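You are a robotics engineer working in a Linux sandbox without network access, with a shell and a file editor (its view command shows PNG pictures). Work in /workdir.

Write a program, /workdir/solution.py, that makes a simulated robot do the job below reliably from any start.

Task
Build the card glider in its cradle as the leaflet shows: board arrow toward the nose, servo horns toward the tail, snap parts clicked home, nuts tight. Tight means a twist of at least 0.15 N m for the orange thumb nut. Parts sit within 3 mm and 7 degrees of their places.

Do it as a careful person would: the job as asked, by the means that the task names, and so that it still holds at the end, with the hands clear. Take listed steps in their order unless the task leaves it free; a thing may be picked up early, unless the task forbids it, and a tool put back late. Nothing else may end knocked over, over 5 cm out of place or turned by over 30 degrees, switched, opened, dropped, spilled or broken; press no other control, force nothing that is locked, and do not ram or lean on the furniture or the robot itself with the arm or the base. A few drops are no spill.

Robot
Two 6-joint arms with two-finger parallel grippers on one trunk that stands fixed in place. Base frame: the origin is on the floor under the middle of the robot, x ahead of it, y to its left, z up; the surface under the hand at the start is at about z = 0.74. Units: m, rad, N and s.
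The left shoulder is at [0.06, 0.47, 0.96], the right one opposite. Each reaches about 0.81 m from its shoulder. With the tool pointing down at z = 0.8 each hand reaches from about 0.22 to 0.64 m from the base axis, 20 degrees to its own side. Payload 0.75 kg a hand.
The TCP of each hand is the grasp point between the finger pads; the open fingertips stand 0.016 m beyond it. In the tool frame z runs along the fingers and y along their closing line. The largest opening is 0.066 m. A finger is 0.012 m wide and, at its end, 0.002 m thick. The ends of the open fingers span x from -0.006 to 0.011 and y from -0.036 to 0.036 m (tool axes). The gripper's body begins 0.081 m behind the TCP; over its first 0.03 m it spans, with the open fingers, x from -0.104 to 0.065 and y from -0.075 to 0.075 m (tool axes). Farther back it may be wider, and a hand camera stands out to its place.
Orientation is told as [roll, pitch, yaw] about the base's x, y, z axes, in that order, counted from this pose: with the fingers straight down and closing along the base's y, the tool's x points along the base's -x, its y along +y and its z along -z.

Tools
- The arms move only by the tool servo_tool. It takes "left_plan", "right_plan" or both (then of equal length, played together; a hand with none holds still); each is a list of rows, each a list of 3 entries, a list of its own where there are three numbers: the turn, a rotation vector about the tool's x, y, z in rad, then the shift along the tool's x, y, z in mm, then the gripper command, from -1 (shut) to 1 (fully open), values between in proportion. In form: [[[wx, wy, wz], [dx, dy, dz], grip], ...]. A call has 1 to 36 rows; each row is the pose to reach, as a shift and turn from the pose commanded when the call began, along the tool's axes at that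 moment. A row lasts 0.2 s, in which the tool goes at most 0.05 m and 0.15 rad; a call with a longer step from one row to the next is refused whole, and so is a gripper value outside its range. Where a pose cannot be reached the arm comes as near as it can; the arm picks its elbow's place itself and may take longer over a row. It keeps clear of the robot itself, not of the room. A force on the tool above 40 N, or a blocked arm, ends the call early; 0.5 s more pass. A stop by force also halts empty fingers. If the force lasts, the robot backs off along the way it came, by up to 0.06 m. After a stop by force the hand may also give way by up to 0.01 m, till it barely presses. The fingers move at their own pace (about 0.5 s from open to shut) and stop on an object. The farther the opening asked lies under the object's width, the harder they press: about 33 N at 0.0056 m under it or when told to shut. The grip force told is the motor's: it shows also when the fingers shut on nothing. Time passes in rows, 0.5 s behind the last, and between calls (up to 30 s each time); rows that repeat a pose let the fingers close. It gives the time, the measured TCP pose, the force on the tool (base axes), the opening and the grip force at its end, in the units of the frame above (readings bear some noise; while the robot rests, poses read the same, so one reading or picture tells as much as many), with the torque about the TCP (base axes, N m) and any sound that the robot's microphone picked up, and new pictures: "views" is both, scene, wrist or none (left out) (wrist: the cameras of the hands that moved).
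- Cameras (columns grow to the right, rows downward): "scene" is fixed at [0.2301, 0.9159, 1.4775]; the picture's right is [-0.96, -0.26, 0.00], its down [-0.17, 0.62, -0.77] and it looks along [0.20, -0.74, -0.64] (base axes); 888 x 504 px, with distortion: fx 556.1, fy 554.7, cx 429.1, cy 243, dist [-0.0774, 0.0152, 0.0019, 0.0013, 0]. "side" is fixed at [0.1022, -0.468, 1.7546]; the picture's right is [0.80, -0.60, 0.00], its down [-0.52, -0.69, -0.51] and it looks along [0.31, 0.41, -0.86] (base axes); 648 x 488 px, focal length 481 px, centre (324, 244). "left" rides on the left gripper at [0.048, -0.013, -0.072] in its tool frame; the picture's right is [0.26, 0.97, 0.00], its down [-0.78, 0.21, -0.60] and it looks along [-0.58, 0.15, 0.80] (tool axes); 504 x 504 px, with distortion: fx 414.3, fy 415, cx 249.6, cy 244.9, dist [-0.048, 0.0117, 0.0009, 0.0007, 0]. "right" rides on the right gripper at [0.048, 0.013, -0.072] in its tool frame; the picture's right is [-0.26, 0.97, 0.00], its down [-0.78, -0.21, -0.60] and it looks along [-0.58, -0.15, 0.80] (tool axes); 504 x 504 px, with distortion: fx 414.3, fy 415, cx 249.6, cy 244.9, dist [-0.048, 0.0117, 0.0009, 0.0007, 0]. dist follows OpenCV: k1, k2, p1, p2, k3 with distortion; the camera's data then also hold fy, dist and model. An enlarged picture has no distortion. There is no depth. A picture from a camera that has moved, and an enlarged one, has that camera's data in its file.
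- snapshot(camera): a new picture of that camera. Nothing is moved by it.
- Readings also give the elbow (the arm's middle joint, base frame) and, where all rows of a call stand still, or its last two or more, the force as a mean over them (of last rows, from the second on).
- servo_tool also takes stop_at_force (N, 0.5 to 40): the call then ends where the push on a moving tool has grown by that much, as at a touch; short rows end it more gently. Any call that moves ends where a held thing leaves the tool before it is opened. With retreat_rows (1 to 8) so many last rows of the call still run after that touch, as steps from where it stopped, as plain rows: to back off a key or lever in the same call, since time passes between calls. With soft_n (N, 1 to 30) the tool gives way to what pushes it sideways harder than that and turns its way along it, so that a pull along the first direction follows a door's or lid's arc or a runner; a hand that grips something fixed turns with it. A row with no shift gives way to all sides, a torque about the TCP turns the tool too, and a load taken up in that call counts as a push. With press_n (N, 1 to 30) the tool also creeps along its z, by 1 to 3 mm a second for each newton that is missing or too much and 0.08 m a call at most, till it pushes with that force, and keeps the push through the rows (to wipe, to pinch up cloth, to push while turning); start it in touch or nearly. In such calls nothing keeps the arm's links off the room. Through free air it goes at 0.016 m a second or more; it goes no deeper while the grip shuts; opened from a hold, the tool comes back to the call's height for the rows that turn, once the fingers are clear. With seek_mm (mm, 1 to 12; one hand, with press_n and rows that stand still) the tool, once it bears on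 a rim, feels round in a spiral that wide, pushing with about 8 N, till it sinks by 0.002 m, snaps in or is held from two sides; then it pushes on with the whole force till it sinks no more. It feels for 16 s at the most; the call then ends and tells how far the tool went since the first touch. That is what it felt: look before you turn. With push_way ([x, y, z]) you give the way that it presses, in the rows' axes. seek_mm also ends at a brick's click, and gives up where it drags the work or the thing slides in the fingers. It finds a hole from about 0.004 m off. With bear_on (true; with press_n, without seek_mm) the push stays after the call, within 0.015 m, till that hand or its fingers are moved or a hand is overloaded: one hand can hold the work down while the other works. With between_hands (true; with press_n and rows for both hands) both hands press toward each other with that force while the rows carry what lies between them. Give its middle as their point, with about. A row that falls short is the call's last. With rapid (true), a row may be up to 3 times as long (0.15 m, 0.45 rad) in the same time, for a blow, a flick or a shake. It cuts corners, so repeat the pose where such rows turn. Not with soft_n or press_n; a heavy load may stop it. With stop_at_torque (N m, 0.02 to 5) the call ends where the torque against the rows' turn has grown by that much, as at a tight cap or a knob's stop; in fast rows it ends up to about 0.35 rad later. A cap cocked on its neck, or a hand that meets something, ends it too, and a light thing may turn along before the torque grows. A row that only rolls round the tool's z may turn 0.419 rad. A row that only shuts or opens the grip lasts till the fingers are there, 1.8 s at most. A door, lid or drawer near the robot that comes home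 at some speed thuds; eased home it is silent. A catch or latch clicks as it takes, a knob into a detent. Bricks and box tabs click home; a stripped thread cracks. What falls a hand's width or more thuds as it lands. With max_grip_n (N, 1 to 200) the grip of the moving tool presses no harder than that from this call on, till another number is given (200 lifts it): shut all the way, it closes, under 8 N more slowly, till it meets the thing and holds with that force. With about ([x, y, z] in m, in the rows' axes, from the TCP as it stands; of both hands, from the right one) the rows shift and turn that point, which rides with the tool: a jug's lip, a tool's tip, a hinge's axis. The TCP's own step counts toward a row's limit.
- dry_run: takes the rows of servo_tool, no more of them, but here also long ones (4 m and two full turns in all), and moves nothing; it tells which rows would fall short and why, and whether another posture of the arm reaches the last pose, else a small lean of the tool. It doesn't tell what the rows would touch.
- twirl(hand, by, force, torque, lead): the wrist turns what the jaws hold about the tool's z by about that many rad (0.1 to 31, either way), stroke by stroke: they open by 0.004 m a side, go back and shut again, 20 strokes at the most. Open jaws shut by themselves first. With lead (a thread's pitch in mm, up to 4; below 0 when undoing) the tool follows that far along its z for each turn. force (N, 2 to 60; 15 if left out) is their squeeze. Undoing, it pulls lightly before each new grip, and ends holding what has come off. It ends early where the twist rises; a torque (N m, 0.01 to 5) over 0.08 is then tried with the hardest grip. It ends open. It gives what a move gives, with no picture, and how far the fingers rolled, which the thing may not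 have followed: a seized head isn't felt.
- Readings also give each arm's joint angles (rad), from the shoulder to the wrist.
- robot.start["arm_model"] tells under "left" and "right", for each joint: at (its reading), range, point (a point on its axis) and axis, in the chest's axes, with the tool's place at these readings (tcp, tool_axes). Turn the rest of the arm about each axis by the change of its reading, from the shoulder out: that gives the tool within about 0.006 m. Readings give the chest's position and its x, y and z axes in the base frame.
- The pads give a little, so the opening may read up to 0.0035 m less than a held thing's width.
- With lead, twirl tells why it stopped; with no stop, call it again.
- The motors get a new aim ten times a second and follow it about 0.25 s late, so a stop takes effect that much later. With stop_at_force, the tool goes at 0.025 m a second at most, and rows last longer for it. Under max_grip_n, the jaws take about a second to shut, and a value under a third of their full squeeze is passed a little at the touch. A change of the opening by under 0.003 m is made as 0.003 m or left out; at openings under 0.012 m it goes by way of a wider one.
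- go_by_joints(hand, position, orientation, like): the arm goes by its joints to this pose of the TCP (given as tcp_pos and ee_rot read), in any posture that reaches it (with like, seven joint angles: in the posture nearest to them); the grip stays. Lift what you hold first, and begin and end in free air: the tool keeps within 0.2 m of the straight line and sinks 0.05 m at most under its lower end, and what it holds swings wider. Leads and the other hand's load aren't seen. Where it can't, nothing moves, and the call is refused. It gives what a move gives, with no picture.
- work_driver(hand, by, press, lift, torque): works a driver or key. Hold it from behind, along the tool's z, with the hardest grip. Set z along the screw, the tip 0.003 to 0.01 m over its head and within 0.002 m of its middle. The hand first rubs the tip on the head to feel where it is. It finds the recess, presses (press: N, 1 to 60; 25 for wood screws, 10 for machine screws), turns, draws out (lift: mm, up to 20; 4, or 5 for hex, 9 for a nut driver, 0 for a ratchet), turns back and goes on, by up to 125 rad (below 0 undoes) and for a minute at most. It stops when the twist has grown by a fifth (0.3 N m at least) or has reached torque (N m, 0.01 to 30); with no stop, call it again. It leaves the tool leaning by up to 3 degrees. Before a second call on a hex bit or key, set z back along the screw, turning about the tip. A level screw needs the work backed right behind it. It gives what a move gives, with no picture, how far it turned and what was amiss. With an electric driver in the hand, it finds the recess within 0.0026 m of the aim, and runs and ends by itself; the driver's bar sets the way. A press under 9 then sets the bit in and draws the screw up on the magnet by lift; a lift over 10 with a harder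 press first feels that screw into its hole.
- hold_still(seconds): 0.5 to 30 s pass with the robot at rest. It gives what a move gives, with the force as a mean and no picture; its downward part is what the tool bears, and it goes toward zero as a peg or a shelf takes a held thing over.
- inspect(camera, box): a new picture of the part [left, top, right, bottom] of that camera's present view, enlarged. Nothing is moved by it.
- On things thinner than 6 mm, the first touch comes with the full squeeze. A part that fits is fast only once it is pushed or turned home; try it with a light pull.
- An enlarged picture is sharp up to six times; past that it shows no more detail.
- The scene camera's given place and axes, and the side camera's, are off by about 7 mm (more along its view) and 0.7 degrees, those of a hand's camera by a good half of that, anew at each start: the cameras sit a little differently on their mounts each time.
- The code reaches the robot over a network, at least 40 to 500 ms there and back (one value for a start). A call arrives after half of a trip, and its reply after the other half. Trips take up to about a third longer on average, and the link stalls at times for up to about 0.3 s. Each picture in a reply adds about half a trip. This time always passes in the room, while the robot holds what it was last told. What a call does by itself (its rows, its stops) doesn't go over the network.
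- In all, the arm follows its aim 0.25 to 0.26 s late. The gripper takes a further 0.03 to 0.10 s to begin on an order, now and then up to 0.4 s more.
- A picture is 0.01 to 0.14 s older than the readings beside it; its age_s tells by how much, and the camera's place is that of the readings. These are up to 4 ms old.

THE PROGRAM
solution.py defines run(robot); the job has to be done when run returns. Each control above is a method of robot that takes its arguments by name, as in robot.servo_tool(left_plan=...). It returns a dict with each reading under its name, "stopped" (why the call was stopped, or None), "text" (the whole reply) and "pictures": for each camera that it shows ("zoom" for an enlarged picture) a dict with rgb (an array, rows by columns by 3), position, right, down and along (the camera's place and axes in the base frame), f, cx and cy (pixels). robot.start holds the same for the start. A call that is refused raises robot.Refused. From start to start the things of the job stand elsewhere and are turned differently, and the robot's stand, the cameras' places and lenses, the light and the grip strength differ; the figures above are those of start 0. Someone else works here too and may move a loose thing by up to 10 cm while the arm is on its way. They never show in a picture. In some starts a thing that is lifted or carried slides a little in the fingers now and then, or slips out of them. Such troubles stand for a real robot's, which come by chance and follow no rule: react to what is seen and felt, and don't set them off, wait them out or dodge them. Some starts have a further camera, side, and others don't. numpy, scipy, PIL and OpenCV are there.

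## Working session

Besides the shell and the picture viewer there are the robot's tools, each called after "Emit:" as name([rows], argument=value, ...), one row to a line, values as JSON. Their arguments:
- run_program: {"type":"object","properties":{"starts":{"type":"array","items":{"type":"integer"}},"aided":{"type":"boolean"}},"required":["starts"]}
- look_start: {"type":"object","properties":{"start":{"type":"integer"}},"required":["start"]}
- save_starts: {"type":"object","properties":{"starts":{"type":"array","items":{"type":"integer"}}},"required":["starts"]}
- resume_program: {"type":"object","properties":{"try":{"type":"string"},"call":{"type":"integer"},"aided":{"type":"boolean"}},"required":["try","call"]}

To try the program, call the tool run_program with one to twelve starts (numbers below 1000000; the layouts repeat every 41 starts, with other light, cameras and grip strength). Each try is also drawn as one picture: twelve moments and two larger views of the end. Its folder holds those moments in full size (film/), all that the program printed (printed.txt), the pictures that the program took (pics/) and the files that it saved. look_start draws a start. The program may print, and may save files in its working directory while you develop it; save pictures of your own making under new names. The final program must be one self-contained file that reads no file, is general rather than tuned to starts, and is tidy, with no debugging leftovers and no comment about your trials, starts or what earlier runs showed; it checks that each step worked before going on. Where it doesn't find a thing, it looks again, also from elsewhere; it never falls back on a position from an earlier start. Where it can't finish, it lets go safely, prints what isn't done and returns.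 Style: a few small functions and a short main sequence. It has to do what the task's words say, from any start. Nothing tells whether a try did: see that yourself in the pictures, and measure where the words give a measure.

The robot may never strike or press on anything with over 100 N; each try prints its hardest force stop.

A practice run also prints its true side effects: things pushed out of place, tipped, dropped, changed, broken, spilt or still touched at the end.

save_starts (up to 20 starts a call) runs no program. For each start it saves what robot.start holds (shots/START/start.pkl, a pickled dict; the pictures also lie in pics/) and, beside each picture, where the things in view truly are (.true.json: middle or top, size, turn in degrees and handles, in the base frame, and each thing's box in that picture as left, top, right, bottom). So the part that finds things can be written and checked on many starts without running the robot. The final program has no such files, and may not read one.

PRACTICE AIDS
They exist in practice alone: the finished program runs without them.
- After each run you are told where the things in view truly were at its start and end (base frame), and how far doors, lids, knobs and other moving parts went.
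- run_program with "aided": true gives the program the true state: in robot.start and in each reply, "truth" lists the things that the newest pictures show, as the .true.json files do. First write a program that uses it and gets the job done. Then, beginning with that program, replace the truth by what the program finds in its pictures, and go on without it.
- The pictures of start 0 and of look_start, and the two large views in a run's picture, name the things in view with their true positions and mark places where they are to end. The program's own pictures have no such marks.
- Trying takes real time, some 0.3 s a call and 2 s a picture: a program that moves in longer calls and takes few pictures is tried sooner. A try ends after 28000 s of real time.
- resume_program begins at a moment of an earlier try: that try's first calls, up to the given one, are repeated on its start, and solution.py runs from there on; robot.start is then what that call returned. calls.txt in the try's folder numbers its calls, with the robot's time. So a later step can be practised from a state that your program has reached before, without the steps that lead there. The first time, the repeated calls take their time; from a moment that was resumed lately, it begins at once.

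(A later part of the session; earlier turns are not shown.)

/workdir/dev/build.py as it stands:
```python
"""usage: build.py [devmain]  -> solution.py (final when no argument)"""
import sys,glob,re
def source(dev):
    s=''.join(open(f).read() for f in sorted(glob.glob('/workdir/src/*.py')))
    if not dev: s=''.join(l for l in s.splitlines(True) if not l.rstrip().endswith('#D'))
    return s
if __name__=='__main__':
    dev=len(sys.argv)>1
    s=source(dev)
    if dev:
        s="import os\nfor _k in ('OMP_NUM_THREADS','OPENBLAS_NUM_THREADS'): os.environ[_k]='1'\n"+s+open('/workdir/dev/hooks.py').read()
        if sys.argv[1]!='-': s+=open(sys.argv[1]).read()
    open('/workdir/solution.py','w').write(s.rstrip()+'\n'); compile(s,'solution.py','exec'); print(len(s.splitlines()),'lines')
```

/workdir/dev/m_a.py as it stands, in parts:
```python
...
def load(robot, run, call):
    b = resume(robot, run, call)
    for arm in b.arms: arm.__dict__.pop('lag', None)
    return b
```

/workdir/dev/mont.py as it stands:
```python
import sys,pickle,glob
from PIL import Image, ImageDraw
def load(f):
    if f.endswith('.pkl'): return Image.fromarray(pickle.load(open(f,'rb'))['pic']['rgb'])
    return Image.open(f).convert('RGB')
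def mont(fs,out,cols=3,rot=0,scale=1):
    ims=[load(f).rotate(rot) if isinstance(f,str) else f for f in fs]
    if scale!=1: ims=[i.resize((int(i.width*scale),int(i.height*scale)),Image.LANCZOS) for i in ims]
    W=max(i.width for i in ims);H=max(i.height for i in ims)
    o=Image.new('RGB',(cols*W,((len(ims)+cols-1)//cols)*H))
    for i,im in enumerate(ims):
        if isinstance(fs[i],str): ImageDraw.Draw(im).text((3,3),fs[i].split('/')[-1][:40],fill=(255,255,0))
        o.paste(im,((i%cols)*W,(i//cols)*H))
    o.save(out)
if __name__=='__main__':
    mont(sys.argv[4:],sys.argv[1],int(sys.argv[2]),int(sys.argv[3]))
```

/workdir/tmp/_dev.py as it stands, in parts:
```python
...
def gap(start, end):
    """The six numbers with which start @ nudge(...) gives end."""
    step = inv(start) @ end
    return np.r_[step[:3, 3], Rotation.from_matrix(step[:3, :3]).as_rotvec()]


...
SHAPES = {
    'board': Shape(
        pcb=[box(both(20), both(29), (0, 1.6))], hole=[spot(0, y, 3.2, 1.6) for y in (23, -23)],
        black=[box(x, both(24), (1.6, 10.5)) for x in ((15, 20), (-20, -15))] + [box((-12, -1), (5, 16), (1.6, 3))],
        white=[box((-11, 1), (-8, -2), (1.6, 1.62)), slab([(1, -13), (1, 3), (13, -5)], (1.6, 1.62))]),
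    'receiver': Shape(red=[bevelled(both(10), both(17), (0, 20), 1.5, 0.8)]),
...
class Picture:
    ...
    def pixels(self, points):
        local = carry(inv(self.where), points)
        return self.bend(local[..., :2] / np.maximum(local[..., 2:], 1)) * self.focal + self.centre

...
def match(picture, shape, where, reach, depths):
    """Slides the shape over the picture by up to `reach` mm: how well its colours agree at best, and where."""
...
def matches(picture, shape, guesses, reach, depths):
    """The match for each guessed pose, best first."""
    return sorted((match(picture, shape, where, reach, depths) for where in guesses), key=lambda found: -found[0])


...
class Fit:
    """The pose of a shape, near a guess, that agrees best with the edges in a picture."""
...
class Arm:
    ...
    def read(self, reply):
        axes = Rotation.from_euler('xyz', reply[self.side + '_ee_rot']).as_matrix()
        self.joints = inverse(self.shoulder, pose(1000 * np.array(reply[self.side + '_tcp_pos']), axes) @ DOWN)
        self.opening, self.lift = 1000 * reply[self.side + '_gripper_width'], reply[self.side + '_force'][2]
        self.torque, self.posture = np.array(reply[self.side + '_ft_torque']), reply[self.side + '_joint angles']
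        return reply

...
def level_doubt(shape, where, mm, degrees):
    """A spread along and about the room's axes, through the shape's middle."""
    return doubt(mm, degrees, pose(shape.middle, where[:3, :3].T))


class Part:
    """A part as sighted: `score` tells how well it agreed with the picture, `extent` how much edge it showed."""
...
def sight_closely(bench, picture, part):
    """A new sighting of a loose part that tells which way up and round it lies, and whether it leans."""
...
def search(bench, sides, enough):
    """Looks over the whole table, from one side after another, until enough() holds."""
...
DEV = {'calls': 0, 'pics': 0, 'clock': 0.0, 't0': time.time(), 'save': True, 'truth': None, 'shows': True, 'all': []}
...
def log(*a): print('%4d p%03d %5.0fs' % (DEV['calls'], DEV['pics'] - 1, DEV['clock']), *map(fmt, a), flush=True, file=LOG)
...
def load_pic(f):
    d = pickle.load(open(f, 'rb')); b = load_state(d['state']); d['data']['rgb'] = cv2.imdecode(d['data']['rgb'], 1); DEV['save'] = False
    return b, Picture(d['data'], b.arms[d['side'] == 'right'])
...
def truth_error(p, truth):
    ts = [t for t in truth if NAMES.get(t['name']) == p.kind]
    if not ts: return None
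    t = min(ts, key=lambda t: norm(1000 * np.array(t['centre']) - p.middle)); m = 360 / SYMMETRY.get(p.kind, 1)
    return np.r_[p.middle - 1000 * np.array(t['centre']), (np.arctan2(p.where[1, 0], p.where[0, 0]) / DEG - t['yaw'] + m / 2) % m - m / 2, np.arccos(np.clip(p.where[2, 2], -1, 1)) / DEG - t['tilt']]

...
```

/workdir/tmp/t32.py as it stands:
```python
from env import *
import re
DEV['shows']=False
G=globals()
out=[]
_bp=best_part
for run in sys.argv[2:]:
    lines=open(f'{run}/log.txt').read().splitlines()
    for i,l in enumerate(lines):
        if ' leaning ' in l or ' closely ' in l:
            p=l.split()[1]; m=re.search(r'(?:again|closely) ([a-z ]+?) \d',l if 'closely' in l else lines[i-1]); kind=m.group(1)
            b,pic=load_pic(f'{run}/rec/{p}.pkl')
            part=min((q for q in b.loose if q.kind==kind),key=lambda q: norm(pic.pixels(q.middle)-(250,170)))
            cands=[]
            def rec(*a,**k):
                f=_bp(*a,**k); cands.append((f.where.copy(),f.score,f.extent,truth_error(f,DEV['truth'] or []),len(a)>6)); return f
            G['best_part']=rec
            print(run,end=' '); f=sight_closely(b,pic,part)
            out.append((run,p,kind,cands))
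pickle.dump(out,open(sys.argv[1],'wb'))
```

```bash
cd /workdir; tail -n 40 tmp/c2.txt | cut -c1-250; sleep 45; tail -n 60 tmp/c1.txt | cut -c1-250; ls -la tmp/c?.pkl
```

```text
runs/024_start30   52 p022     0s closely boom 0.82 level [0.81 0.82 0.82 0.82] lean [0.81 0.82 0.82 0.82] [-0.97 1.11 -1.11 | 0.14 0.33 -179.33] up [ 0.01  1.   -0.01] truth [-3.24  5.51 -1.54  0.34  0.33]
runs/024_start30   74 p026     0s closely boom 0.87 level [0.75 0.87 0.87 0.87] lean [0.74 0.85 0.85 0.85] [1.09 14.68 -1.28 | 0.18 -0.02 1.38] up [0. 0. 1.] truth [-3.77  5.59 -1.28  0.38  0.18]
runs/024_start30  177 p039     0s closely boom 0.86 level [0.73 0.86 0.86 0.86] lean [0.73 0.86 0.86 0.86] [-0.19 0.26 -1.01 | 0.49 -0.02 0.06] up [0.   0.01 1.  ] truth [-1.97  6.43 -1.01  1.06  0.49]
runs/024_start30  281 p052     0s closely boom 0.88 level [0.74 0.88 0.88 0.88] lean [0.74 0.88 0.88 0.88] [-0.26 0.66 -1.03 | 0.15 -0.07 -0.22] up [0. 0. 1.] truth [-2.51  6.68 -1.03  0.78  0.17]
runs/024_start30  401 p065     0s closely boom 0.86 level [0.75 0.86 0.86 0.86] lean [0.75 0.86 0.86 0.86] [-0.38 -2.27 -1.00 | 0.41 -0.14 0.65] up [0.   0.01 1.  ] truth [-2.38  7.62 -1.    0.65  0.44]
runs/024_start30  519 p078     0s closely tailplane 0.88 level [0.83 0.88 0.88 0.88] lean [0.83 0.88 0.88 0.88] [-0.94 0.69 0.72 | -0.43 -0.76 -0.01] up [ 0.01 -0.    1.  ] truth [-4.58  5.05 -0.9   0.87  0.74]
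runs/024_start30  548 p085     0s closely nose 0.84 level [0.61 0.84 0.84 0.84] lean [0.61 0.84 0.84 0.84] [0.40 0.61 0.22 | -0.29 0.94 -1.17] up [-0.01 -0.01  1.  ] truth [5.16 3.31 0.52 0.45 0.6 ]
runs/024_start30  566 p090     0s closely nose 0.85 level [0.62 0.85 0.85 0.85] lean [0.6  0.85 0.85 0.85] [0.26 0.08 -0.45 | -0.33 0.27 0.12] up [-0.  0.  1.] truth [5.87 3.48 0.41 0.16 0.17]
runs/024_start31   51 p022     0s lettering [ 0.75  0.   -0.14  0.  ]
  51 p022     0s closely receiver 0.73 level [0.73 0.73 0.73 0.73] lean [0.72 0.73 0.72 0.72] [-9.11 -10.69 -0.69 | 0.42 0.42 -1.62] up [-0.  0.  1.] truth [-0.05  2.62 -1.05  0.18  0.13]
runs/024_start31   71 p026     0s lettering [0.88 0.   0.   0.  ]
  71 p026     0s closely receiver 0.66 level [0.67 0.67 0.67 0.66] lean [0.66 0.66 0.66 0.66] [0.50 -0.45 0.47 | 3.42 -2.32 -179.79] up [-0.04  0.03  1.  ] truth [-1.21  3.48  0.46  0.19  2.63]
runs/024_start31  101 p033     0s closely left wing 0.88 level [0.38 0.88 0.88 0.88] lean [0.38 0.88 0.88 0.88] [-11.55 -11.02 0.85 | -0.08 -0.83 -1.01] up [0.01 0.   1.  ] truth [-0.06  3.15  0.2  -0.14  0.4 ]
runs/024_start31  138 p040     0s closely nut 0.67 level [0.67 0.68 0.68 0.67] lean [0.64 0.64 0.64 0.61] [-1.88 0.72 2.05 | -0.02 -0.10 -0.81] up [0.01 0.   1.  ] truth [ 0.17  2.58  3.26 -0.01  0.62]
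runs/024_start33   51 p022     0s closely left wing 0.85 level [0.45 0.85 0.85 0.85] lean [0.44 0.85 0.85 0.85] [2.52 -0.75 -1.56 | 0.28 0.21 0.16] up [-0.  0.  1.] truth [-1.39 -0.46 -1.48 -0.61  0.3 ]
runs/024_start33   90 p029     0s closely nut 0.59 level [0.57 0.57 0.57 0.57] lean [0.59 0.59 0.59 0.59] [-2.04 -1.13 3.49 | -1.28 0.02 1.67] up [-0.   -0.01  1.  ] truth [-1.77  0.18  3.24 -9.06  0.72]
runs/024_start33  110 p034     0s closely nut 0.59 level [0.58 0.58 0.58 0.58] lean [0.59 0.59 0.59 0.59] [-1.51 0.33 2.35 | 0.38 -1.86 -178.95] up [-0.    0.01  1.  ] truth [-1.96  0.41  3.21  8.79  0.81]
runs/024_start36   52 p022     0s closely board 0.78 level [0.56 0.78 0.78 0.78] lean [0.56 0.78 0.78 0.78] [-6.47 -8.35 0.12 | 0.08 0.62 0.67] up [-0.01 -0.    1.  ] truth [-2.14  3.24 -0.95 -0.27  0.36]
runs/024_start36   89 p029     0s lettering [0.7 0. ]
  89 p029     0s closely battery 0.79 level [0.8  0.8  0.8  0.79] lean [0.8 0.8 0.8 0.8] [7.82 -9.04 0.46 | 0.11 0.38 0.68] up [-0.  0.  1.] truth [-2.04  3.09  0.37 -0.1   0.19]
runs/024_start36  116 p036     0s closely hatch 0.62 level [0.62 0.62 0.62 0.62] lean [0.62 0.62 0.62 0.62] [5.75 -5.55 0.20 | 0.08 -0.45 1.02] up [0. 0. 1.] truth [-5.74  3.37  0.91  0.62  0.24]
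runs/024_start36  135 p041     0s closely hatch 0.62 level [0.61 0.61 0.62 0.62] lean [0.61 0.62 0.61 0.61] [0.18 -0.31 -0.39 | 0.02 -0.67 179.91] up [-0. -0.  1.] truth [-6.82  3.41  0.61  0.1   0.31]
runs/024_start5   76 p034     0s closely board 0.71 level [0.5  0.71 0.71 0.71] lean [0.5  0.71 0.71 0.71] [3.25 -1.18 -1.16 | -0.88 0.24 0.91] up [-0. -0.  1.] truth [ 4.51 -0.28 -2.33 -0.06  0.22]
runs/024_start5  101 p038     0s closely board 0.73 level [0.57 0.73 0.73 0.73] lean [0.64 0.73 0.73 0.73] [-0.62 -0.87 -1.38 | 0.63 -0.62 -1.19] up [0.01 0.01 1.  ] truth [ 3.27 -2.42 -1.13  0.81  0.89]
runs/024_start5  142 p045     0s closely servo 0.69 level [0.48 0.69 0.69 0.69] lean [0.44 0.69 0.69 0.69] [-3.95 -1.77 0.01 | 0.40 -0.11 0.17] up [0.   0.01 1.  ] truth [ 4.84 -0.87  0.31 -0.25  0.44]
runs/024_start5  162 p049     0s closely servo 0.00 level [0. 0. 0. 0.] lean [] [509.14 -175.93 -747.81 | -2.77 -1.40 126.66] up [0. 0. 1.] truth [-257.  -297.  -739.5   47.     0. ]
runs/024_start5  170 p053     0s closely boom 0.83 level [0.73 0.83 0.83 0.83] lean [0.73 0.83 0.83 0.83] [-12.15 0.33 -0.00 | 0.21 -0.18 0.28] up [0. 0. 1.] truth [ 5.19 -1.18  0.16  0.46  0.24]
runs/024_start5  284 p067     0s closely boom 0.86 level [0.73 0.86 0.86 0.86] lean [0.73 0.86 0.86 0.86] [-0.65 0.23 0.08 | -0.41 0.11 0.05] up [-0.   -0.01  1.  ] truth [ 4.94 -0.47  0.08  0.05  0.42]
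runs/024_start5  401 p080     0s closely boom 0.86 level [0.75 0.86 0.86 0.86] lean [0.75 0.86 0.86 0.86] [0.45 0.51 0.09 | 0.44 0.14 -0.30] up [-0.    0.01  1.  ] truth [ 5.07 -1.08  0.09  0.7   0.46]
runs/024_start5  415 p084     0s closely fin 0.81 level [0.6  0.8  0.8  0.81] lean [0.61 0.8  0.8  0.8 ] [-0.89 1.95 -0.87 | 0.07 -0.02 0.44] up [ 0.01  0.99 -0.12] truth [ 3.7  -0.61  1.41 -0.12 -0.23]
runs/024_start5  435 p088     0s closely tailplane 0.88 level [0.82 0.88 0.88 0.88] lean [0.83 0.88 0.88 0.88] [2.15 2.21 -0.26 | 0.06 0.15 0.29] up [-0.01 -0.    1.  ] truth [ 4.71 -1.58  0.7   0.15  0.4 ]
runs/024_start5  468 p095     0s closely fin 0.75 level [0.62 0.75 0.75 0.75] lean [0.65 0.75 0.75 0.75] [-0.32 3.19 0.48 | 0.62 -0.12 0.11] up [0.   0.01 1.  ] truth [ 3.55 -1.28  0.47  0.11  0.63]
runs/024_start5  560 p108     0s closely fin 0.69 level [0.66 0.69 0.69 0.69] lean [0.68 0.68 0.68 0.68] [-0.75 0.21 -0.16 | -0.65 -0.23 1.72] up [ 0.   -0.01  1.  ] truth [ 3.    0.45 -0.17  0.72  0.69]
runs/024_start5  656 p121     0s closely fin 0.69 level [0.46 0.66 0.67 0.67] lean [0.56 0.69 0.67 0.67] [1.38 0.45 0.99 | 0.61 0.95 0.42] up [-0.02  0.01  1.  ] truth [3.16 0.29 1.02 0.43 1.13]
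runs/024_start5  753 p134     0s closely fin 0.76 level [0.49 0.76 0.76 0.76] lean [0.56 0.76 0.76 0.76] [0.05 -0.05 1.57 | 0.75 0.51 0.10] up [-0.01  0.01  1.  ] truth [ 2.76 -0.39  1.59  0.1   0.91]
runs/024_start8   51 p022     0s lettering [0.83 0.  ]
  51 p022     0s closely battery 0.78 level [0.78 0.78 0.78 0.78] lean [0.78 0.78 0.78 0.78] [-11.71 -6.87 -0.10 | 0.66 -0.21 179.75] up [ 0. -0.  1.] truth [-2.64 -4.44 -0.45 -0.45  0.13]
runs/024_start8   83 p029     0s closely right wing 0.87 level [0.43 0.87 0.87 0.87] lean [0.43 0.87 0.87 0.87] [-8.38 -4.20 0.50 | -0.44 0.15 -0.78] up [ 0.   -0.01  1.  ] truth [-1.01 -1.55  0.02 -0.3   0.43]
runs/024_start8  116 p036     0s closely nut 0.67 level [0.66 0.66 0.67 0.67] lean [0.64 0.64 0.6  0.61] [-0.99 -1.39 2.11 | 0.86 0.06 -0.97] up [ 0.01 -0.    1.  ] truth [-1.69 -3.01  2.63  4.56  0.5 ]
runs/024_start0   52 p022     0s closely boom 0.92 level [0.82 0.92 0.92 0.92] lean [0.83 0.92 0.92 0.92] [-1.32 -0.07 -1.85 | -0.09 -0.05 -0.15] up [ 0.  1. -0.] truth [-2.71  2.87 -0.14 -0.56  0.17]
runs/024_start0   74 p026     0s closely boom 0.89 level [0.69 0.89 0.89 0.89] lean [0.68 0.89 0.89 0.89] [-7.71 4.19 0.18 | -0.13 0.02 2.62] up [-0. -0.  1.] truth [-2.35  1.65  0.18 -0.38  0.14]
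runs/024_start0  199 p039     0s closely boom 0.86 level [0.76 0.86 0.86 0.86] lean [0.76 0.86 0.86 0.86] [-0.11 -0.82 -0.77 | -0.30 -0.08 0.15] up [ 0.   -0.01  1.  ] truth [-1.4   2.15 -0.77  0.15  0.31]
runs/024_start0  312 p052     0s closely boom 0.84 level [0.72 0.84 0.84 0.84] lean [0.72 0.84 0.84 0.84] [0.02 -0.29 -0.24 | 0.50 -0.09 0.40] up [0.   0.01 1.  ] truth [-2.15  1.93 -0.24  0.4   0.51]
runs/024_start0  395 p062     0s closely servo 0.67 level [0.45 0.67 0.67 0.67] lean [0.45 0.67 0.67 0.67] [-0.24 2.99 1.22 | 0.44 -0.64 0.58] up [ 0.01 -0.    1.  ] truth [-3.61  2.89  0.98  0.11  0.41]
runs/024_start0  434 p069     0s closely servo 0.72 level [0.48 0.72 0.72 0.72] lean [0.51 0.72 0.72 0.72] [-0.17 -1.67 -0.86 | -0.45 -0.35 0.17] up [-0.   -0.01  1.  ] truth [-2.48  1.9  -0.74  0.18  0.4 ]
runs/024_start0  466 p076     0s closely servo 0.73 level [0.47 0.73 0.73 0.73] lean [0.47 0.73 0.73 0.73] [-0.43 1.24 -0.68 | 0.40 0.03 0.58] up [0. 0. 1.] truth [-1.29  2.21  0.22 -0.23  0.16]
runs/024_start11   52 p022     0s closely boom 0.84 level [0.73 0.76 0.84 0.84] lean [0.74 0.76 0.84 0.84] [6.95 -3.14 0.95 | -0.16 -2.80 -178.76] up [ 0.02  1.   -0.03] truth [-2.41 -3.22  4.19 -0.83  1.83]
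runs/024_start11   73 p026     0s closely boom 0.85 level [0.71 0.85 0.85 0.85] lean [0.71 0.85 0.85 0.85] [-0.02 11.94 0.08 | 0.31 -0.18 0.29] up [0.   0.01 1.  ] truth [ 0.62 -3.    0.08 -0.71  0.36]
runs/024_start11  177 p039     0s closely boom 0.84 level [0.74 0.84 0.84 0.84] lean [0.75 0.84 0.84 0.84] [0.44 0.25 0.26 | 0.06 -0.20 0.21] up [0. 0. 1.] truth [-1.15 -2.95  0.26  0.21  0.21]
runs/024_start11  280 p052     0s closely boom 0.88 level [0.69 0.88 0.88 0.88] lean [0.68 0.88 0.88 0.88] [-0.08 -0.13 0.29 | 0.08 0.01 0.32] up [-0.  0.  1.] truth [-0.67 -2.6   0.29 -0.68  0.08]
runs/024_start11  387 p065     0s closely boom 0.83 level [0.72 0.83 0.83 0.83] lean [0.7  0.83 0.83 0.83] [0.42 0.25 0.55 | -0.01 -0.09 -0.10] up [ 0. -0.  1.] truth [-1.66 -2.87  0.55 -0.1   0.09]
runs/024_start11  455 p075     0s closely left wing 0.87 level [0.36 0.87 0.87 0.87] lean [0.38 0.87 0.87 0.87] [-0.18 1.65 -0.64 | -0.06 0.02 0.08] up [0. 0. 1.] truth [-3.29 -1.36 -1.49 -0.39  0.17]
runs/024_start11  501 p082     0s closely nose 0.81 level [0.6  0.81 0.81 0.81] lean [0.59 0.81 0.81 0.81] [-1.60 -1.06 -0.93 | -0.16 0.24 0.19] up [-0.01 -0.    1.  ] truth [-3.41 -2.52 -0.62 -0.33  0.53]
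runs/024_start12   60 p026     0s lettering [ 0.61 -0.13  0.    0.  ]
  60 p026     0s closely receiver 0.69 level [0.68 0.68 0.68 0.68] lean [0.68 0.68 0.69 0.69] [-0.32 -0.85 0.36 | 0.43 -0.08 0.96] up [ 0.   -0.01  1.  ] truth [ 7.92 -9.61 -0.58 -1.03  0.42]
runs/024_start12   87 p030     0s lettering [0.92 0.   0.   0.  ]
  87 p030     0s closely receiver 0.65 level [0.65 0.65 0.65 0.65] lean [0.65 0.65 0.65 0.65] [0.87 -0.08 2.42 | 0.58 -1.13 -179.92] up [-0.01  0.01  1.  ] truth [ 14.72 -10.44   2.42  -0.92   0.81]
runs/024_start12  119 p037     0s closely boom 0.81 level [0.78 0.81 0.81 0.81] lean [0.78 0.81 0.81 0.81] [0.32 1.87 21.21 | 0.76 179.39 -0.70] up [-0.    1.   -0.03] truth [  8.66 -10.57   0.14  -0.94   1.57]
runs/024_start12  135 p040     0s closely boom 0.83 level [0.82 0.82 0.83 0.83] lean [0.82 0.82 0.83 0.83] [-5.10 6.76 41.41 | -179.63 0.17 -6.18] up [ 0.    1.   -0.01] truth [  8.14 -11.31   0.04  -1.04   0.82]
runs/024_start12  157 p044     0s closely boom 0.72 level [0.66 0.72 0.73 0.73] lean [0.68 0.72 0.72 0.72] [-2.13 9.81 1.25 | -1.00 0.77 1.64] up [-0.01 -0.02  1.  ] truth [15.63 -6.29  1.24 -0.37  1.26]
runs/024_start12  164 p047     0s closely boom 0.85 level [0.8  0.69 0.7  0.7 ] lean [0.85 0.69 0.69 0.69] [-0.62 0.68 27.77 | 174.42 -0.12 -0.64] up [-0.02  0.1  -0.99] truth [ 17.17  -5.75 -14.56  -0.44 174.1 ]
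runs/024_start12  176 p050     0s closely boom 0.76 level [0.7  0.83 0.76 0.76] lean [0.7  0.86 0.76 0.76] [-5.83 -23.80 38.31 | -173.87 7.89 0.69] up [-0.01  0.    1.  ] truth [15.31 -6.24  1.46 -0.65  0.5 ]
runs/024_start12  197 p054     0s closely boom 0.89 level [0.35 0.79 0.83 0.89] lean [0.33 0.8  0.83 0.89] [-0.75 -1.68 20.56 | -179.59 0.30 -0.07] up [-1.  0. -0.] truth [ 12.3   -6.28   1.24 102.33   0.04]
runs/024_start12  208 p058     0s closely board 0.72 level [0.56 0.71 0.71 0.71] lean [0.6  0.72 0.72 0.72] [7.32 0.02 -0.62 | 0.52 0.36 -1.14] up [-0.01  0.    1.  ] truth [ 9.85 -8.84  0.01 -0.9   0.83]
runs/024_start12  232 p062     0s closely tailplane 0.82 level [0.78 0.82 0.82 0.82] lean [0.79 0.82 0.82 0.82] [0.12 0.65 0.21 | -0.16 -0.10 -0.05] up [-0.  0.  1.] truth [13.59 -7.73  1.34 -0.88  0.28]
runs/024_start12  261 p069     0s closely fin 0.87 level [0.58 0.83 0.83 0.83] lean [0.56 0.84 0.87 0.87] [-1.59 -0.07 4.57 | -0.16 -1.03 1.29] up [ 0.03  0.99 -0.12] truth [ 8.61 -4.21 -0.54 -0.79  0.04]
runs/024_start12  285 p073     0s closely fin 0.69 level [0.51 0.68 0.68 0.68] lean [0.61 0.69 0.69 0.69] [0.06 7.24 3.18 | 0.53 1.34 -0.89] up [-0.02  0.01  1.  ] truth [ 7.17 -3.7   3.22 -1.88  1.44]
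runs/024_start12  370 p086     0s closely fin 0.75 level [0.58 0.75 0.75 0.75] lean [0.63 0.75 0.75 0.75] [-2.21 0.68 2.98 | 0.60 -0.51 -0.89] up [0.01 0.01 1.  ] truth [10.05 -6.3   2.97 -1.89  0.79]
runs/024_start12  464 p099     0s closely fin 0.73 level [0.42 0.73 0.73 0.73] lean [0.45 0.73 0.73 0.73] [1.02 -0.17 1.36 | -0.47 -0.47 0.04] up [ 0.01 -0.01  1.  ] truth [11.23 -6.33  1.34 -0.96  0.66]
runs/024_start12  568 p112     0s closely fin 0.70 level [0.56 0.69 0.69 0.69] lean [0.66 0.7  0.7  0.7 ] [1.04 0.47 4.07 | 0.61 1.19 -0.39] up [-0.02  0.01  1.  ] truth [ 9.06 -5.64  4.11 -1.38  1.33]
runs/024_start20   51 p022     0s closely servo 0.75 level [0.63 0.74 0.74 0.75] lean [0.62 0.75 0.75 0.75] [-0.51 -4.18 -0.52 | 0.60 0.19 0.45] up [-0.    0.01  1.  ] truth [-0.41  2.65  0.01  0.19  0.69]
runs/024_start20   69 p027     0s closely servo 0.65 level [0.47 0.65 0.65 0.65] lean [0.47 0.65 0.65 0.65] [0.83 -8.54 -1.28 | -0.03 0.26 -0.68] up [ 0.   -0.01  1.  ] truth [ 0.99  3.29 -1.13 -0.81  0.51]
runs/024_start20  132 p034     0s closely servo 0.74 level [0.5  0.74 0.74 0.74] lean [0.51 0.74 0.74 0.74] [5.97 -2.79 -1.51 | -0.15 0.13 0.53] up [-0. -0.  1.] truth [-1.15  6.32 -1.13 -0.16  0.13]
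runs/024_start20  175 p041     0s closely boom 0.74 level [0.68 0.68 0.74 0.74] lean [0.68 0.68 0.74 0.74] [-33.21 1.09 -1.42 | 0.62 -0.39 -179.36] up [-0.01 -0.    1.  ] truth [ -2.36   6.92  -1.49 179.71   0.64]
runs/024_start20  332 p054     0s closely boom 0.83 level [0.71 0.71 0.83 0.83] lean [0.71 0.71 0.83 0.83] [1.12 0.94 0.50 | 0.37 -0.13 -179.98] up [-0.  0.  1.] truth [-0.02  2.4   0.5   0.02  0.25]
runs/024_start20  465 p067     0s closely boom 0.78 level [0.67 0.78 0.78 0.78] lean [0.69 0.78 0.78 0.78] [1.81 -0.45 0.08 | -0.22 0.17 0.02] up [-0. -0.  1.] truth [-0.33  3.78  0.08  0.02  0.28]
runs/024_start20  474 p070     0s closely boom 0.80 level [0.65 0.8  0.8  0.8 ] lean [0.65 0.8  0.8  0.8 ] [-0.42 -0.03 0.19 | 0.04 0.19 -0.16] up [-0. -0.  1.] truth [-0.45  3.94  0.13 -0.07  0.29]
runs/024_start20  499 p074     0s closely boom 0.86 level [0.36 0.74 0.76 0.86] lean [0.36 0.74 0.76 0.86] [1.68 0.05 27.84 | -175.08 0.46 -0.00] up [-1.    0.01 -0.  ] truth [-3.83  6.65 -1.19 92.72  0.01]
runs/024_start20  611 p087     0s closely servo 0.67 level [0.43 0.66 0.66 0.66] lean [0.43 0.66 0.67 0.67] [0.60 -1.34 -1.43 | 0.62 0.51 0.31] up [-0.01  0.    1.  ] truth [-0.81  6.44 -1.45  0.27  0.39]
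runs/024_start20  651 p095     0s closely servo 0.72 level [0.42 0.42 0.72 0.72] lean [0.47 0.4  0.7  0.72] [-0.02 -0.72 1.81 | -1.48 0.12 0.03] up [ 0.01 -1.   -0.04] truth [-1.48  2.6   2.89  0.26  2.25]
runs/024_start20  681 p099     0s closely servo 0.56 level [0.29 0.36 0.53 0.53] lean [0.32 0.39 0.56 0.56] [1.77 -1.69 -0.76 | 4.02 -0.91 3.77] up [ 0.04  0.99 -0.13] truth [-1.77  4.62 -1.21 -0.24  7.34]
-rw-r--r-- 1 agent agent 889 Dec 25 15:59 tmp/c2.pkl
```

```bash
cd /workdir; sed -i "s/G\['best_part'\]=rec/import env; env.best_part=rec/" tmp/t32.py; grep -n "closely\|TROUBLE\|PLAN" runs/024_start12/log.txt | cut -c1-220 | head -30; dev/m 4 450 runs/024_start12/ov/p036_boom.jpg runs/024_start12/ov/p039_boom.jpg runs/024_start12/ov/p043_boom.jpg runs/024_start12/ov/p046_boom.jpg runs/024_start12/ov/p049_boom.jpg runs/024_start20/ov/p040_boom.jpg runs/024_start20/ov/p053_boom.jpg runs/024_start20/ov/p066_boom.jpg
```

```text
122:  60 p025   172s closely receiver 0.69 level [0.69 0.69 0.69 0.69] lean [0.68 0.68 0.69 0.68] [0.24 -0.34 0.19 | 0.61 -0.14 0.96] up [ 0. -0.  1.] truth [ 7.45 -9.05 -0.75 -1.03  0.28]
124:  60 p025   172s PLAN receiver | left w20 o36 c8.9 lean 33 at [578.   7.] | left w20 o34 c0.7 lean 30 at [610. 420.] | left w34 o48 c0.4 lean 23 at [610. 420.] | left w34 o43 c1.4 lean 23 at [467.   7.]
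146:  87 p029   238s closely receiver 0.65 level [0.65 0.65 0.65 0.65] lean [0.65 0.65 0.65 0.65] [0.78 -0.06 2.92 | -1.15 -0.58 -0.01] up [ 0.01 -0.02  1.  ] truth [ 14.56 -10.42   2.91  -1.     1.29]
149:  87 p029   238s PLAN receiver | left w34 o48 c0.4 lean 23 at [614. 419.] | left w34 o43 c1.4 lean 23 at [467.   7.]
188: 119 p036   301s closely boom 0.81 level [0.78 0.81 0.81 0.81] lean [0.78 0.81 0.81 0.81] [0.69 1.70 -0.90 | -1.01 1.40 179.43] up [ 0.   -1.    0.04] truth [30.51 -9.65  0.92 -0.98 -2.02]
190: 119 p036   301s PLAN boom | left w22 o43 c6.5 lean 34 at [650. 106.] | left w22 o36 c7.5 lean 54 at [361. 539.] | left w28 o42 c0.2 lean 15 at [368. 536.] | left w28 o42 c0.5 lean 15 at [468. 123.]
199: 131 p038   334s TROUBLE the fingers missed the boom
204: 135 p039   342s closely boom 0.83 level [0.82 0.82 0.83 0.83] lean [0.82 0.82 0.83 0.83] [-5.10 6.76 41.41 | -179.63 0.17 -6.18] up [ 0.    1.   -0.01] truth [  8.14 -11.31   0.04  -1.04   0.82]
206: 135 p039   342s PLAN boom | left w22 o50 c9.9 lean 33 at [690. 109.] | left w22 o36 c7.5 lean 54 at [362. 536.] | left w28 o42 c0.2 lean 15 at [366. 542.] | left w28 o42 c0.5 lean 15 at [468. 123.]
223: 157 p043   392s closely boom 0.87 level [0.78 0.72 0.73 0.73] lean [0.87 0.72 0.72 0.72] [-2.48 10.57 27.47 | 176.57 2.47 -2.02] up [-0.02  0.06 -1.  ] truth [ 17.07  -6.03 -16.49  -0.44 176.35]
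224: 157 p043   392s PLAN boom | left w22 o50 c17.8 lean 61 at [363. 532.] | left w22 o36 c7.0 lean 47 at [585. 496.] | left w28 o42 c0.2 lean 15 at [588. 504.] | left w28 o42 c0.5 lean 15 at [468. 123.]
227: 159 p044   408s TROUBLE the boom is not where it was
233: 164 p046   420s closely boom 0.85 level [0.69 0.7  0.7  0.8 ] lean [0.69 0.69 0.7  0.85] [-0.62 0.68 27.77 | 174.42 -0.12 -0.64] up [-0.02  0.1  -0.99] truth [ 17.17  -5.75 -14.56  -0.44 174.1 ]
234: 164 p046   420s PLAN boom | left w22 o50 c10.0 lean 60 at [363. 532.] | left w22 o36 c7.0 lean 47 at [585. 496.] | left w28 o42 c0.2 lean 15 at [588. 504.] | left w28 o42 c0.5 lean 15 at [468. 123.]
241: 173 p048   447s TROUBLE the fingers missed the boom
244: 176 p049   453s closely boom 0.86 level [0.7  0.76 0.76 0.83] lean [0.7  0.76 0.76 0.86] [-5.76 -21.54 16.84 | 7.53 -0.05 -5.26] up [-0.02 -0.03 -1.  ] truth [ 15.25  -6.92 -20.94  -0.61 178.01]
245: 176 p049   453s PLAN boom | left w28 o42 c1.6 lean 44 at [358. 526.] | left w28 o42 c1.7 lean 45 at [405. 331.] | left w28 o42 c1.7 lean 45 at [405. 331.] | left w28 o42 c3.3 lean 45 at [468. 123.]
262: 197 p053   522s closely boom 0.89 level [0.35 0.79 0.83 0.89] lean [0.33 0.8  0.83 0.89] [-0.82 -1.68 20.56 | -179.60 0.31 -0.06] up [-1.  0. -0.] truth [ 12.3   -6.28   1.3  101.34   0.04]
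265: 197 p053   522s PLAN boom | left w28 o42 c1.7 lean 45 at [417. 348.] | left w28 o42 c4.3 lean 45 at [468. 123.]
269: 202 p055   541s TROUBLE the boom is not where it was
307: 208 p057   558s closely board 0.72 level [0.56 0.71 0.71 0.71] lean [0.6  0.72 0.72 0.72] [7.18 0.05 -0.79 | 0.50 0.37 -1.19] up [-0.01  0.    1.  ] truth [ 9.97 -8.75 -0.16 -0.96  0.83]
326: 232 p061   605s closely tailplane 0.82 level [0.78 0.82 0.82 0.82] lean [0.79 0.82 0.82 0.82] [0.12 0.65 0.21 | -0.16 -0.10 -0.05] up [-0.  0.  1.] truth [13.59 -7.73  1.34 -0.88  0.28]
328: 232 p061   605s PLAN tailplane | left w22 o36 c0.0 lean 7 at [481. 395.] | left w22 o36 c0.5 lean 8 at [469. 183.]
363: 261 p068   660s closely fin 0.87 level [0.58 0.83 0.83 0.83] lean [0.56 0.84 0.87 0.87] [-1.59 -0.07 4.57 | -0.16 -1.03 1.29] up [ 0.03  0.99 -0.12] truth [ 8.61 -4.21 -0.54 -0.79  0.04]
365: 261 p068   660s PLAN fin | left w44 o58 c1.1 lean 37 at [348. 150.] | left w44 o58 c3.0 lean 43 at [345. 117.] | left w18 o32 c0.0 lean 0 at [348. 121.] | left w18 o32 c0.0 lean 0 at [469. 183.]
383: 285 p072   715s closely fin 0.69 level [0.51 0.68 0.68 0.68] lean [0.61 0.69 0.69 0.69] [0.06 7.24 3.18 | 0.53 1.34 -0.89] up [-0.02  0.01  1.  ] truth [ 7.17 -3.7   3.22 -1.88  1.44]
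385: 285 p072   715s PLAN fin | left w18 o32 c0.0 lean 1 at [344. 115.] | left w18 o32 c0.0 lean 0 at [469. 183.]
487: 357 p084   842s TROUBLE the fin does not go into its seat
497: 370 p085   866s closely fin 0.75 level [0.58 0.75 0.75 0.75] lean [0.63 0.75 0.75 0.75] [-1.68 0.98 5.34 | 0.60 -0.80 -0.71] up [0.01 0.01 1.  ] truth [ 9.63 -6.15  5.32 -1.71  1.  ]
500: 370 p085   866s PLAN fin | left w18 o32 c0.0 lean 1 at [428. 260.] | left w18 o32 c0.1 lean 0 at [469. 183.]
```

View /workdir/tmp/a.png

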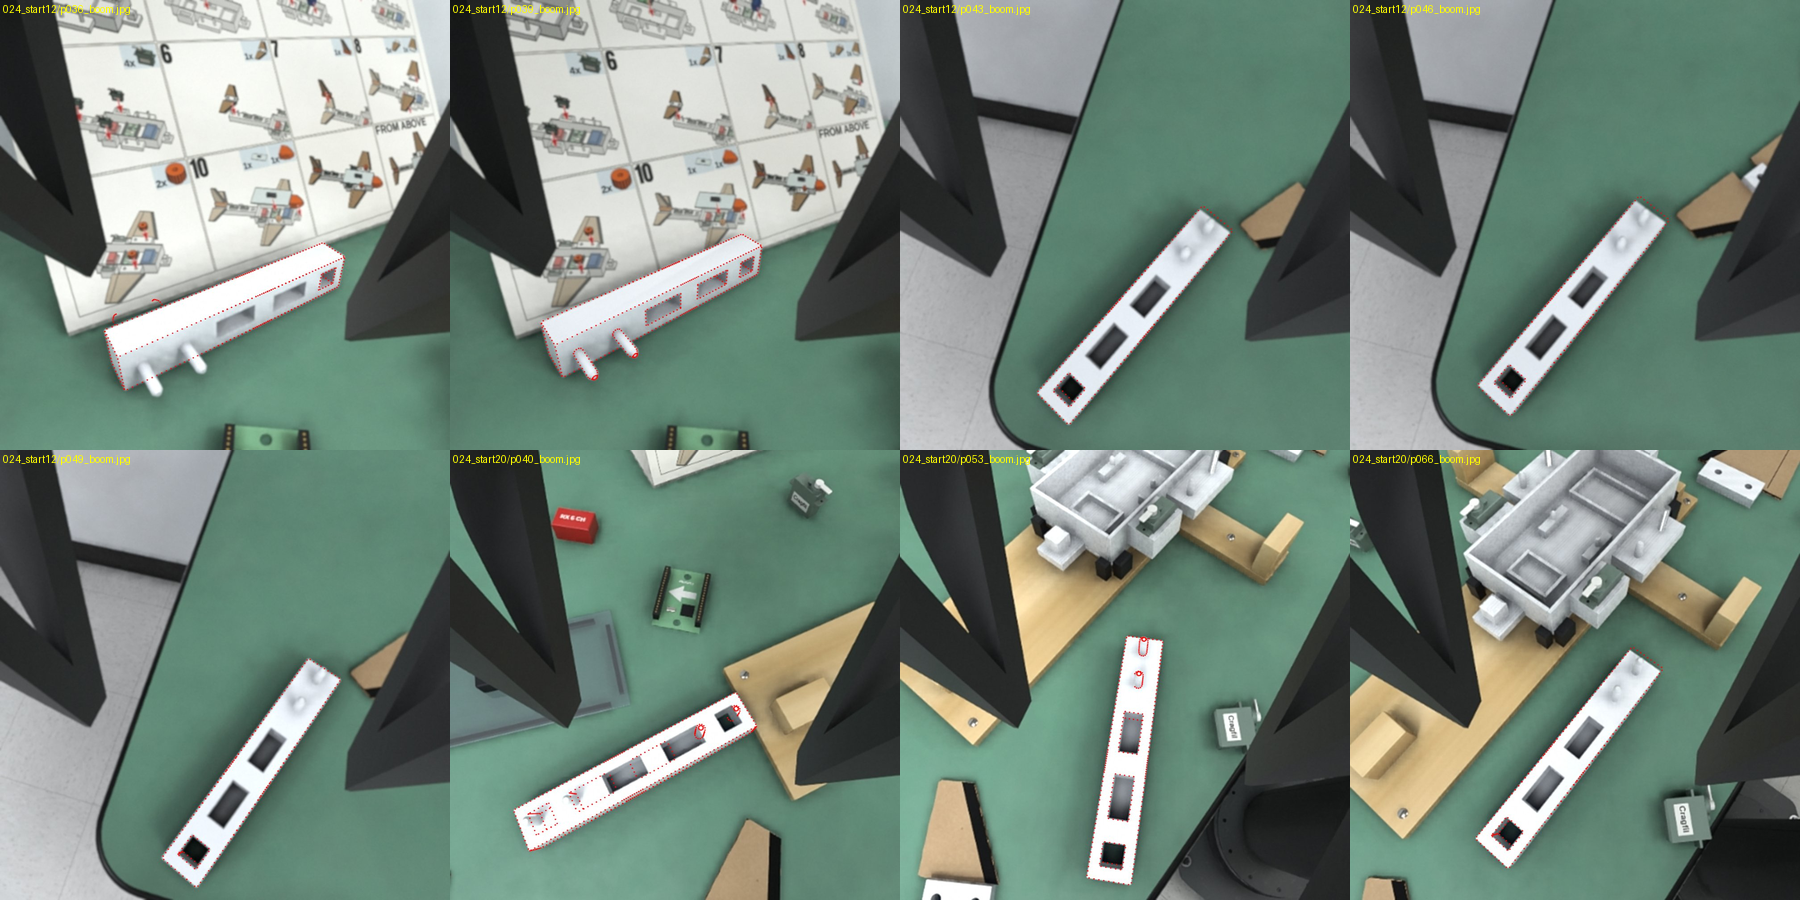

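```bash
cd /workdir; cat > tmp/t32.py <<'E'
from env import *
import re, env
DEV['shows']=False
out=[]
only=sys.argv[2].split(',')
def bp(picture, kind, guesses, others, depths, reach=8, lean=1):
    shape, parts = SHAPES[kind], []
    found = matches(picture, shape, guesses, reach, depths)
    for score, where in found[:3]:
        if score > max(0.3, 0.8 * found[0][0]):
            fit = Fit(picture, shape, where, level_doubt(shape, where, (3, 3, 1.5 + lean / 2), (lean, lean, 7)), others)
            m=match(picture, shape, fit.where, 0, depths)[0]
            parts.append(Part(kind, fit.where, np.sqrt(fit.score*m), fit.extent))
            cands.append((fit.where.copy(),fit.score,m,fit.extent,truth_error(parts[-1],DEV['truth'] or []),lean))
    return max(parts, key=lambda part: part.evidence, default=Part(kind, np.eye(4), 0.0))
env.best_part=bp
for run in sys.argv[3:]:
    lines=open(f'{run}/log.txt').read().splitlines()
    for i,l in enumerate(lines):
        if ' leaning ' in l or ' closely ' in l:
            p=l.split()[1]; m=re.search(r'(?:again|closely) ([a-z ]+?) \d',l if 'closely' in l else lines[i-1]); kind=m.group(1)
            if only!=['all'] and kind not in only: continue
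            b,pic=load_pic(f'{run}/rec/{p}.pkl')
            part=min((q for q in b.loose if q.kind==kind),key=lambda q: norm(pic.pixels(q.middle)-(250,170)))
            cands=[]
            print(run,end=' '); f=sight_closely(b,pic,part)
            out.append((run,p,kind,cands))
pickle.dump(out,open(sys.argv[1],'wb'))
E
timeout 500 dev/py tmp/t32.py tmp/c1.pkl boom runs/024_start{12,20} | cut -c1-30,190-260; cat > tmp/t33.py <<'E'
from env import *
for run,p,kind,c in pickle.load(open(sys.argv[1],'rb')):
    print(run,p,kind)
    seen=[]
    for w,s,m,e,t,lean in sorted(c,key=lambda x:-x[1]*x[2]):
        if any(norm(gap(w,o)[:3])<5 and norm(gap(w,o)[3:])<0.1 for o in seen): continue
        seen.append(w)
        if len(seen)<7: print('    fit %.2f match %.2f extent %3d lean %2d'%(s,m,e,lean),'up',w[2,:3],'truth',t)
E
dev/py tmp/t33.py tmp/c1.pkl
```

```text
runs/024_start12  119 p037      0.14  -0.94   1.57]
runs/024_start12  135 p040    1   0.04  -1.04   0.82]
runs/024_start12  157 p044    4 -0.37  1.26]
runs/024_start12  164 p047    5 -14.56  -0.44 174.1 ]
runs/024_start12  176 p050      1.46 -0.65  0.5 ]
runs/024_start12  197 p054    .24 102.33   0.04]
runs/024_start20  175 p041    92  -1.49 179.71   0.64]
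runs/024_start20  332 p054    .02  0.25]
runs/024_start20  465 p067    2  0.28]
runs/024_start20  474 p070    07  0.29]
runs/024_start20  499 p074    1.19 92.72  0.01]
runs/024_start12 p036 boom
    fit 0.78 match 0.85 extent 243 lean 10 up [ 0.   -1.    0.04] truth [30.51 -9.65  0.92 -0.98 -2.02]
    fit 0.76 match 0.87 extent 331 lean 10 up [-0.    1.   -0.03] truth [  8.66 -10.57   0.14  -0.94   1.57]
    fit 0.72 match 0.85 extent 245 lean  1 up [-0.    1.    0.03] truth [ 30.64  -9.7    0.76 178.96  -1.97]
    fit 0.60 match 0.84 extent 320 lean  1 up [-0.   -1.   -0.03] truth [  8.78 -10.45  -0.08 178.92   1.75]
    fit 0.62 match 0.81 extent 245 lean  1 up [-0.   -1.    0.03] truth [30.5  -2.45  0.58 -0.83 -1.82]
    fit 0.54 match 0.82 extent 245 lean  1 up [-0.12 -0.12 -0.99] truth [13.03 -3.63 -0.05  4.47 80.38]
runs/024_start12 p039 boom
    fit 0.79 match 0.87 extent 319 lean  1 up [ 0.    1.   -0.01] truth [  8.14 -11.31   0.04  -1.04   0.82]
    fit 0.80 match 0.85 extent 226 lean  1 up [ 0.01 -1.    0.02] truth [30.2  -9.03  0.23 -1.22 -1.09]
    fit 0.78 match 0.84 extent 224 lean  1 up [-0.01  1.    0.02] truth [ 30.34  -9.04   0.05 178.73  -1.01]
    fit 0.59 match 0.84 extent 310 lean  1 up [-0.01 -1.   -0.02] truth [  8.5  -11.24  -0.39 178.74   1.  ]
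    fit 0.65 match 0.76 extent 229 lean  1 up [0.   1.   0.02] truth [ 31.85 -18.9   -0.4  179.22  -0.98]
    fit 0.55 match 0.82 extent 306 lean  1 up [-0.    1.   -0.02] truth [ 7.87 -5.01 -0.42 -0.71  1.04]
runs/024_start12 p043 boom
    fit 0.73 match 0.82 extent 155 lean  1 up [-0.11  0.16 -0.98] truth [ 18.86  -4.93 -12.55  -0.8  168.81]
    fit 0.66 match 0.82 extent 149 lean  1 up [-0.13 -0.16 -0.98] truth [ 17.31  -4.   -12.33 179.94 168.23]
    fit 0.65 match 0.81 extent 239 lean  1 up [-0.01 -0.    1.  ] truth [15.72 -6.35  1.35 -0.35  0.55]
    fit 0.61 match 0.78 extent 219 lean  1 up [-0.11 -0.14 -0.98] truth [  8.99  -6.98 -10.45  -0.77 169.79]
    fit 0.57 match 0.81 extent 230 lean 10 up [-0.04  0.05  1.  ] truth [ 16.72  -7.15   3.58 179.85   3.86]
    fit 0.56 match 0.80 extent 203 lean  1 up [-0.11  0.15 -0.98] truth [ 15.07 -10.53  -8.61 179.93 169.29]
runs/024_start12 p046 boom
    fit 0.88 match 0.82 extent 154 lean 10 up [-0.02  0.1  -0.99] truth [ 17.17  -5.75 -14.56  -0.44 174.1 ]
    fit 0.77 match 0.82 extent 151 lean  1 up [-0.12  0.15 -0.98] truth [ 18.35  -5.54 -11.18  -1.06 169.  ]
    fit 0.63 match 0.83 extent 145 lean  1 up [-0.12 -0.15 -0.98] truth [  17.34   -4.94   -9.89 -179.89  168.92]
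    fit 0.63 match 0.79 extent 217 lean  1 up [-0.11 -0.12 -0.99] truth [ 15.86 -11.43  -6.75  -1.03 170.24]
    fit 0.59 match 0.83 extent 244 lean  1 up [-0.   -0.01  1.  ] truth [15.53 -6.41  1.7  -0.22  0.6 ]
    fit 0.56 match 0.79 extent 210 lean  1 up [-0.09  0.14 -0.99] truth [  15.21  -11.5    -5.49 -179.81  170.37]
runs/024_start12 p049 boom
    fit 0.90 match 0.81 extent 157 lean 10 up [-0.02 -0.03 -1.  ] truth [ 15.25  -6.92 -20.94  -0.61 178.01]
    fit 0.83 match 0.83 extent 157 lean  1 up [-0.01  0.12 -0.99] truth [ 17.38  -4.35 -14.08  -0.66 172.85]
    fit 0.71 match 0.82 extent 245 lean 10 up [-0.01  0.    1.  ] truth [15.31 -6.24  1.46 -0.65  0.5 ]
    fit 0.66 match 0.81 extent 155 lean  1 up [-0.11  0.16 -0.98] truth [ 11.44  -1.21 -12.08  -0.73 168.87]
    fit 0.64 match 0.82 extent 147 lean  1 up [-0.14 -0.15 -0.98] truth [ 16.33  -3.48 -11.41 179.81 168.18]
    fit 0.60 match 0.82 extent 232 lean 10 up [-0.03  0.02  1.  ] truth [ 15.95  -6.55   3.09 179.37   1.98]
runs/024_start12 p053 boom
    fit 0.94 match 0.84 extent  84 lean 10 up [-1.  0. -0.] truth [ 12.3   -6.28   1.3  101.34   0.04]
    fit 0.84 match 0.83 extent  79 lean  1 up [ 1. -0. -0.] truth [ 12.31  -6.3    0.99 -80.06   0.04]
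    fit 0.82 match 0.81 extent  82 lean  1 up [1. 0. 0.] truth [ 23.47  12.66   0.98 -80.2   -0.03]
    fit 0.83 match 0.76 extent  87 lean 10 up [-1. -0.  0.] truth [23.43 12.7   1.2  98.62 -0.03]
    fit 0.66 match 0.76 extent  77 lean  1 up [1. 0. 0.] truth [ 23.96   8.36   1.45 -53.35  -0.17]
    fit 0.45 match 0.79 extent 110 lean  1 up [-1. -0.  0.] truth [  11.94    5.1    -0.36 -140.71   -0.03]
runs/024_start20 p040 boom
    fit 0.66 match 0.83 extent 156 lean  1 up [-0.11  0.15 -0.98] truth [ -2.11   2.53  -8.11 178.67 169.34]
    fit 0.64 match 0.85 extent 302 lean 10 up [-0.01 -0.    1.  ] truth [ -2.37   6.99  -1.48 179.69   0.79]
    fit 0.66 match 0.79 extent 150 lean  1 up [-0.11 -0.15 -0.98] truth [ -1.02 -11.56  -8.92   0.86 169.3 ]
    fit 0.59 match 0.79 extent 297 lean  1 up [0.   0.01 1.  ] truth [-1.6  -7.64 -0.27 -0.21  0.35]
    fit 0.60 match 0.71 extent 171 lean  1 up [-0.01 -1.   -0.07] truth [-17.31   3.86 -11.12 179.71  94.13]
    fit 0.51 match 0.77 extent 218 lean  1 up [-0.14  0.15 -0.98] truth [ -7.15  -4.81  -9.39   1.43 167.91]
runs/024_start20 p053 boom
    fit 0.81 match 0.85 extent 243 lean  1 up [-0.  0.  1.] truth [-0.02  2.4   0.5   0.02  0.25]
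    fit 0.72 match 0.82 extent 155 lean  1 up [-0.11  0.16 -0.98] truth [  3.76   2.4  -14.11  -0.15 168.55]
    fit 0.62 match 0.84 extent 146 lean  1 up [-0.15 -0.15 -0.98] truth [   2.08    4.22  -11.02 -179.35  167.8 ]
    fit 0.60 match 0.85 extent 234 lean  1 up [-0. -0.  1.] truth [   0.04    2.32    0.9  -179.98    0.18]
    fit 0.61 match 0.81 extent 217 lean  1 up [-0.12 -0.16 -0.98] truth [ -3.65   1.71 -13.28  -0.03 168.56]
    fit 0.57 match 0.83 extent 206 lean  1 up [-0.13  0.16 -0.98] truth [ -3.12   1.09 -11.65 179.78 168.08]
runs/024_start20 p066 boom
    fit 0.71 match 0.86 extent 248 lean  1 up [-0. -0.  1.] truth [-0.33  3.78  0.08  0.02  0.28]
    fit 0.72 match 0.84 extent 154 lean  1 up [-0.12  0.15 -0.98] truth [  1.84   1.86 -13.91  -0.92 168.87]
    fit 0.64 match 0.86 extent 146 lean  1 up [-0.15 -0.15 -0.98] truth [   1.55    3.73  -13.14 -178.64  167.81]
    fit 0.57 match 0.85 extent 236 lean 10 up [-0.04  0.07  1.  ] truth [  -0.68    2.75    1.74 -179.7     4.62]
    fit 0.58 match 0.79 extent 217 lean  1 up [-0.11 -0.15 -0.98] truth [ -5.18   1.08  -8.37  -0.73 169.31]
    fit 0.54 match 0.81 extent 205 lean  1 up [-0.12  0.14 -0.98] truth [  -4.77    2.33   -9.55 -179.11  169.71]
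runs/024_start20 p069 boom
    fit 0.74 match 0.87 extent 246 lean  1 up [-0. -0.  1.] truth [-0.45  3.94  0.13 -0.07  0.29]
    fit 0.69 match 0.84 extent 154 lean  1 up [-0.12  0.14 -0.98] truth [  1.43   1.84 -13.13  -1.06 169.01]
    fit 0.66 match 0.85 extent 146 lean  1 up [-0.14 -0.15 -0.98] truth [   1.64    4.04  -13.76 -178.88  168.14]
    fit 0.57 match 0.82 extent 211 lean  1 up [-0.11  0.14 -0.98] truth [  -4.9     2.64   -9.52 -179.31  169.71]
    fit 0.54 match 0.86 extent 242 lean  1 up [-0.01  0.01  1.  ] truth [ -0.9    5.33   3.31 179.98   0.56]
    fit 0.57 match 0.79 extent 218 lean  1 up [-0.11 -0.14 -0.98] truth [ -4.95   1.36  -9.2   -0.82 169.51]
runs/024_start20 p073 boom
    fit 0.84 match 0.88 extent  91 lean 10 up [-1.    0.01 -0.  ] truth [-3.78  6.66 -1.48 94.44  0.02]
    fit 0.73 match 0.79 extent 106 lean  1 up [-1.   -0.01  0.  ] truth [-16.74 -11.43  -0.79 100.61  -0.07]
    fit 0.67 match 0.81 extent 115 lean  1 up [1.   0.01 0.  ] truth [-17.81 -11.48   0.84 -73.8   -0.14]
    fit 0.63 match 0.79 extent  88 lean  1 up [ 1.   -0.    0.01] truth [  3.64   4.    -0.68 170.64  -0.39]
    fit 0.45 match 0.78 extent 116 lean  1 up [-1.   -0.01 -0.  ] truth [-16.58   0.18   1.94   7.14   0.2 ]
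    fit 0.41 match 0.80 extent 134 lean  1 up [ 1.    0.   -0.01] truth [-18.74  -0.3    1.8  176.28   0.37]
```

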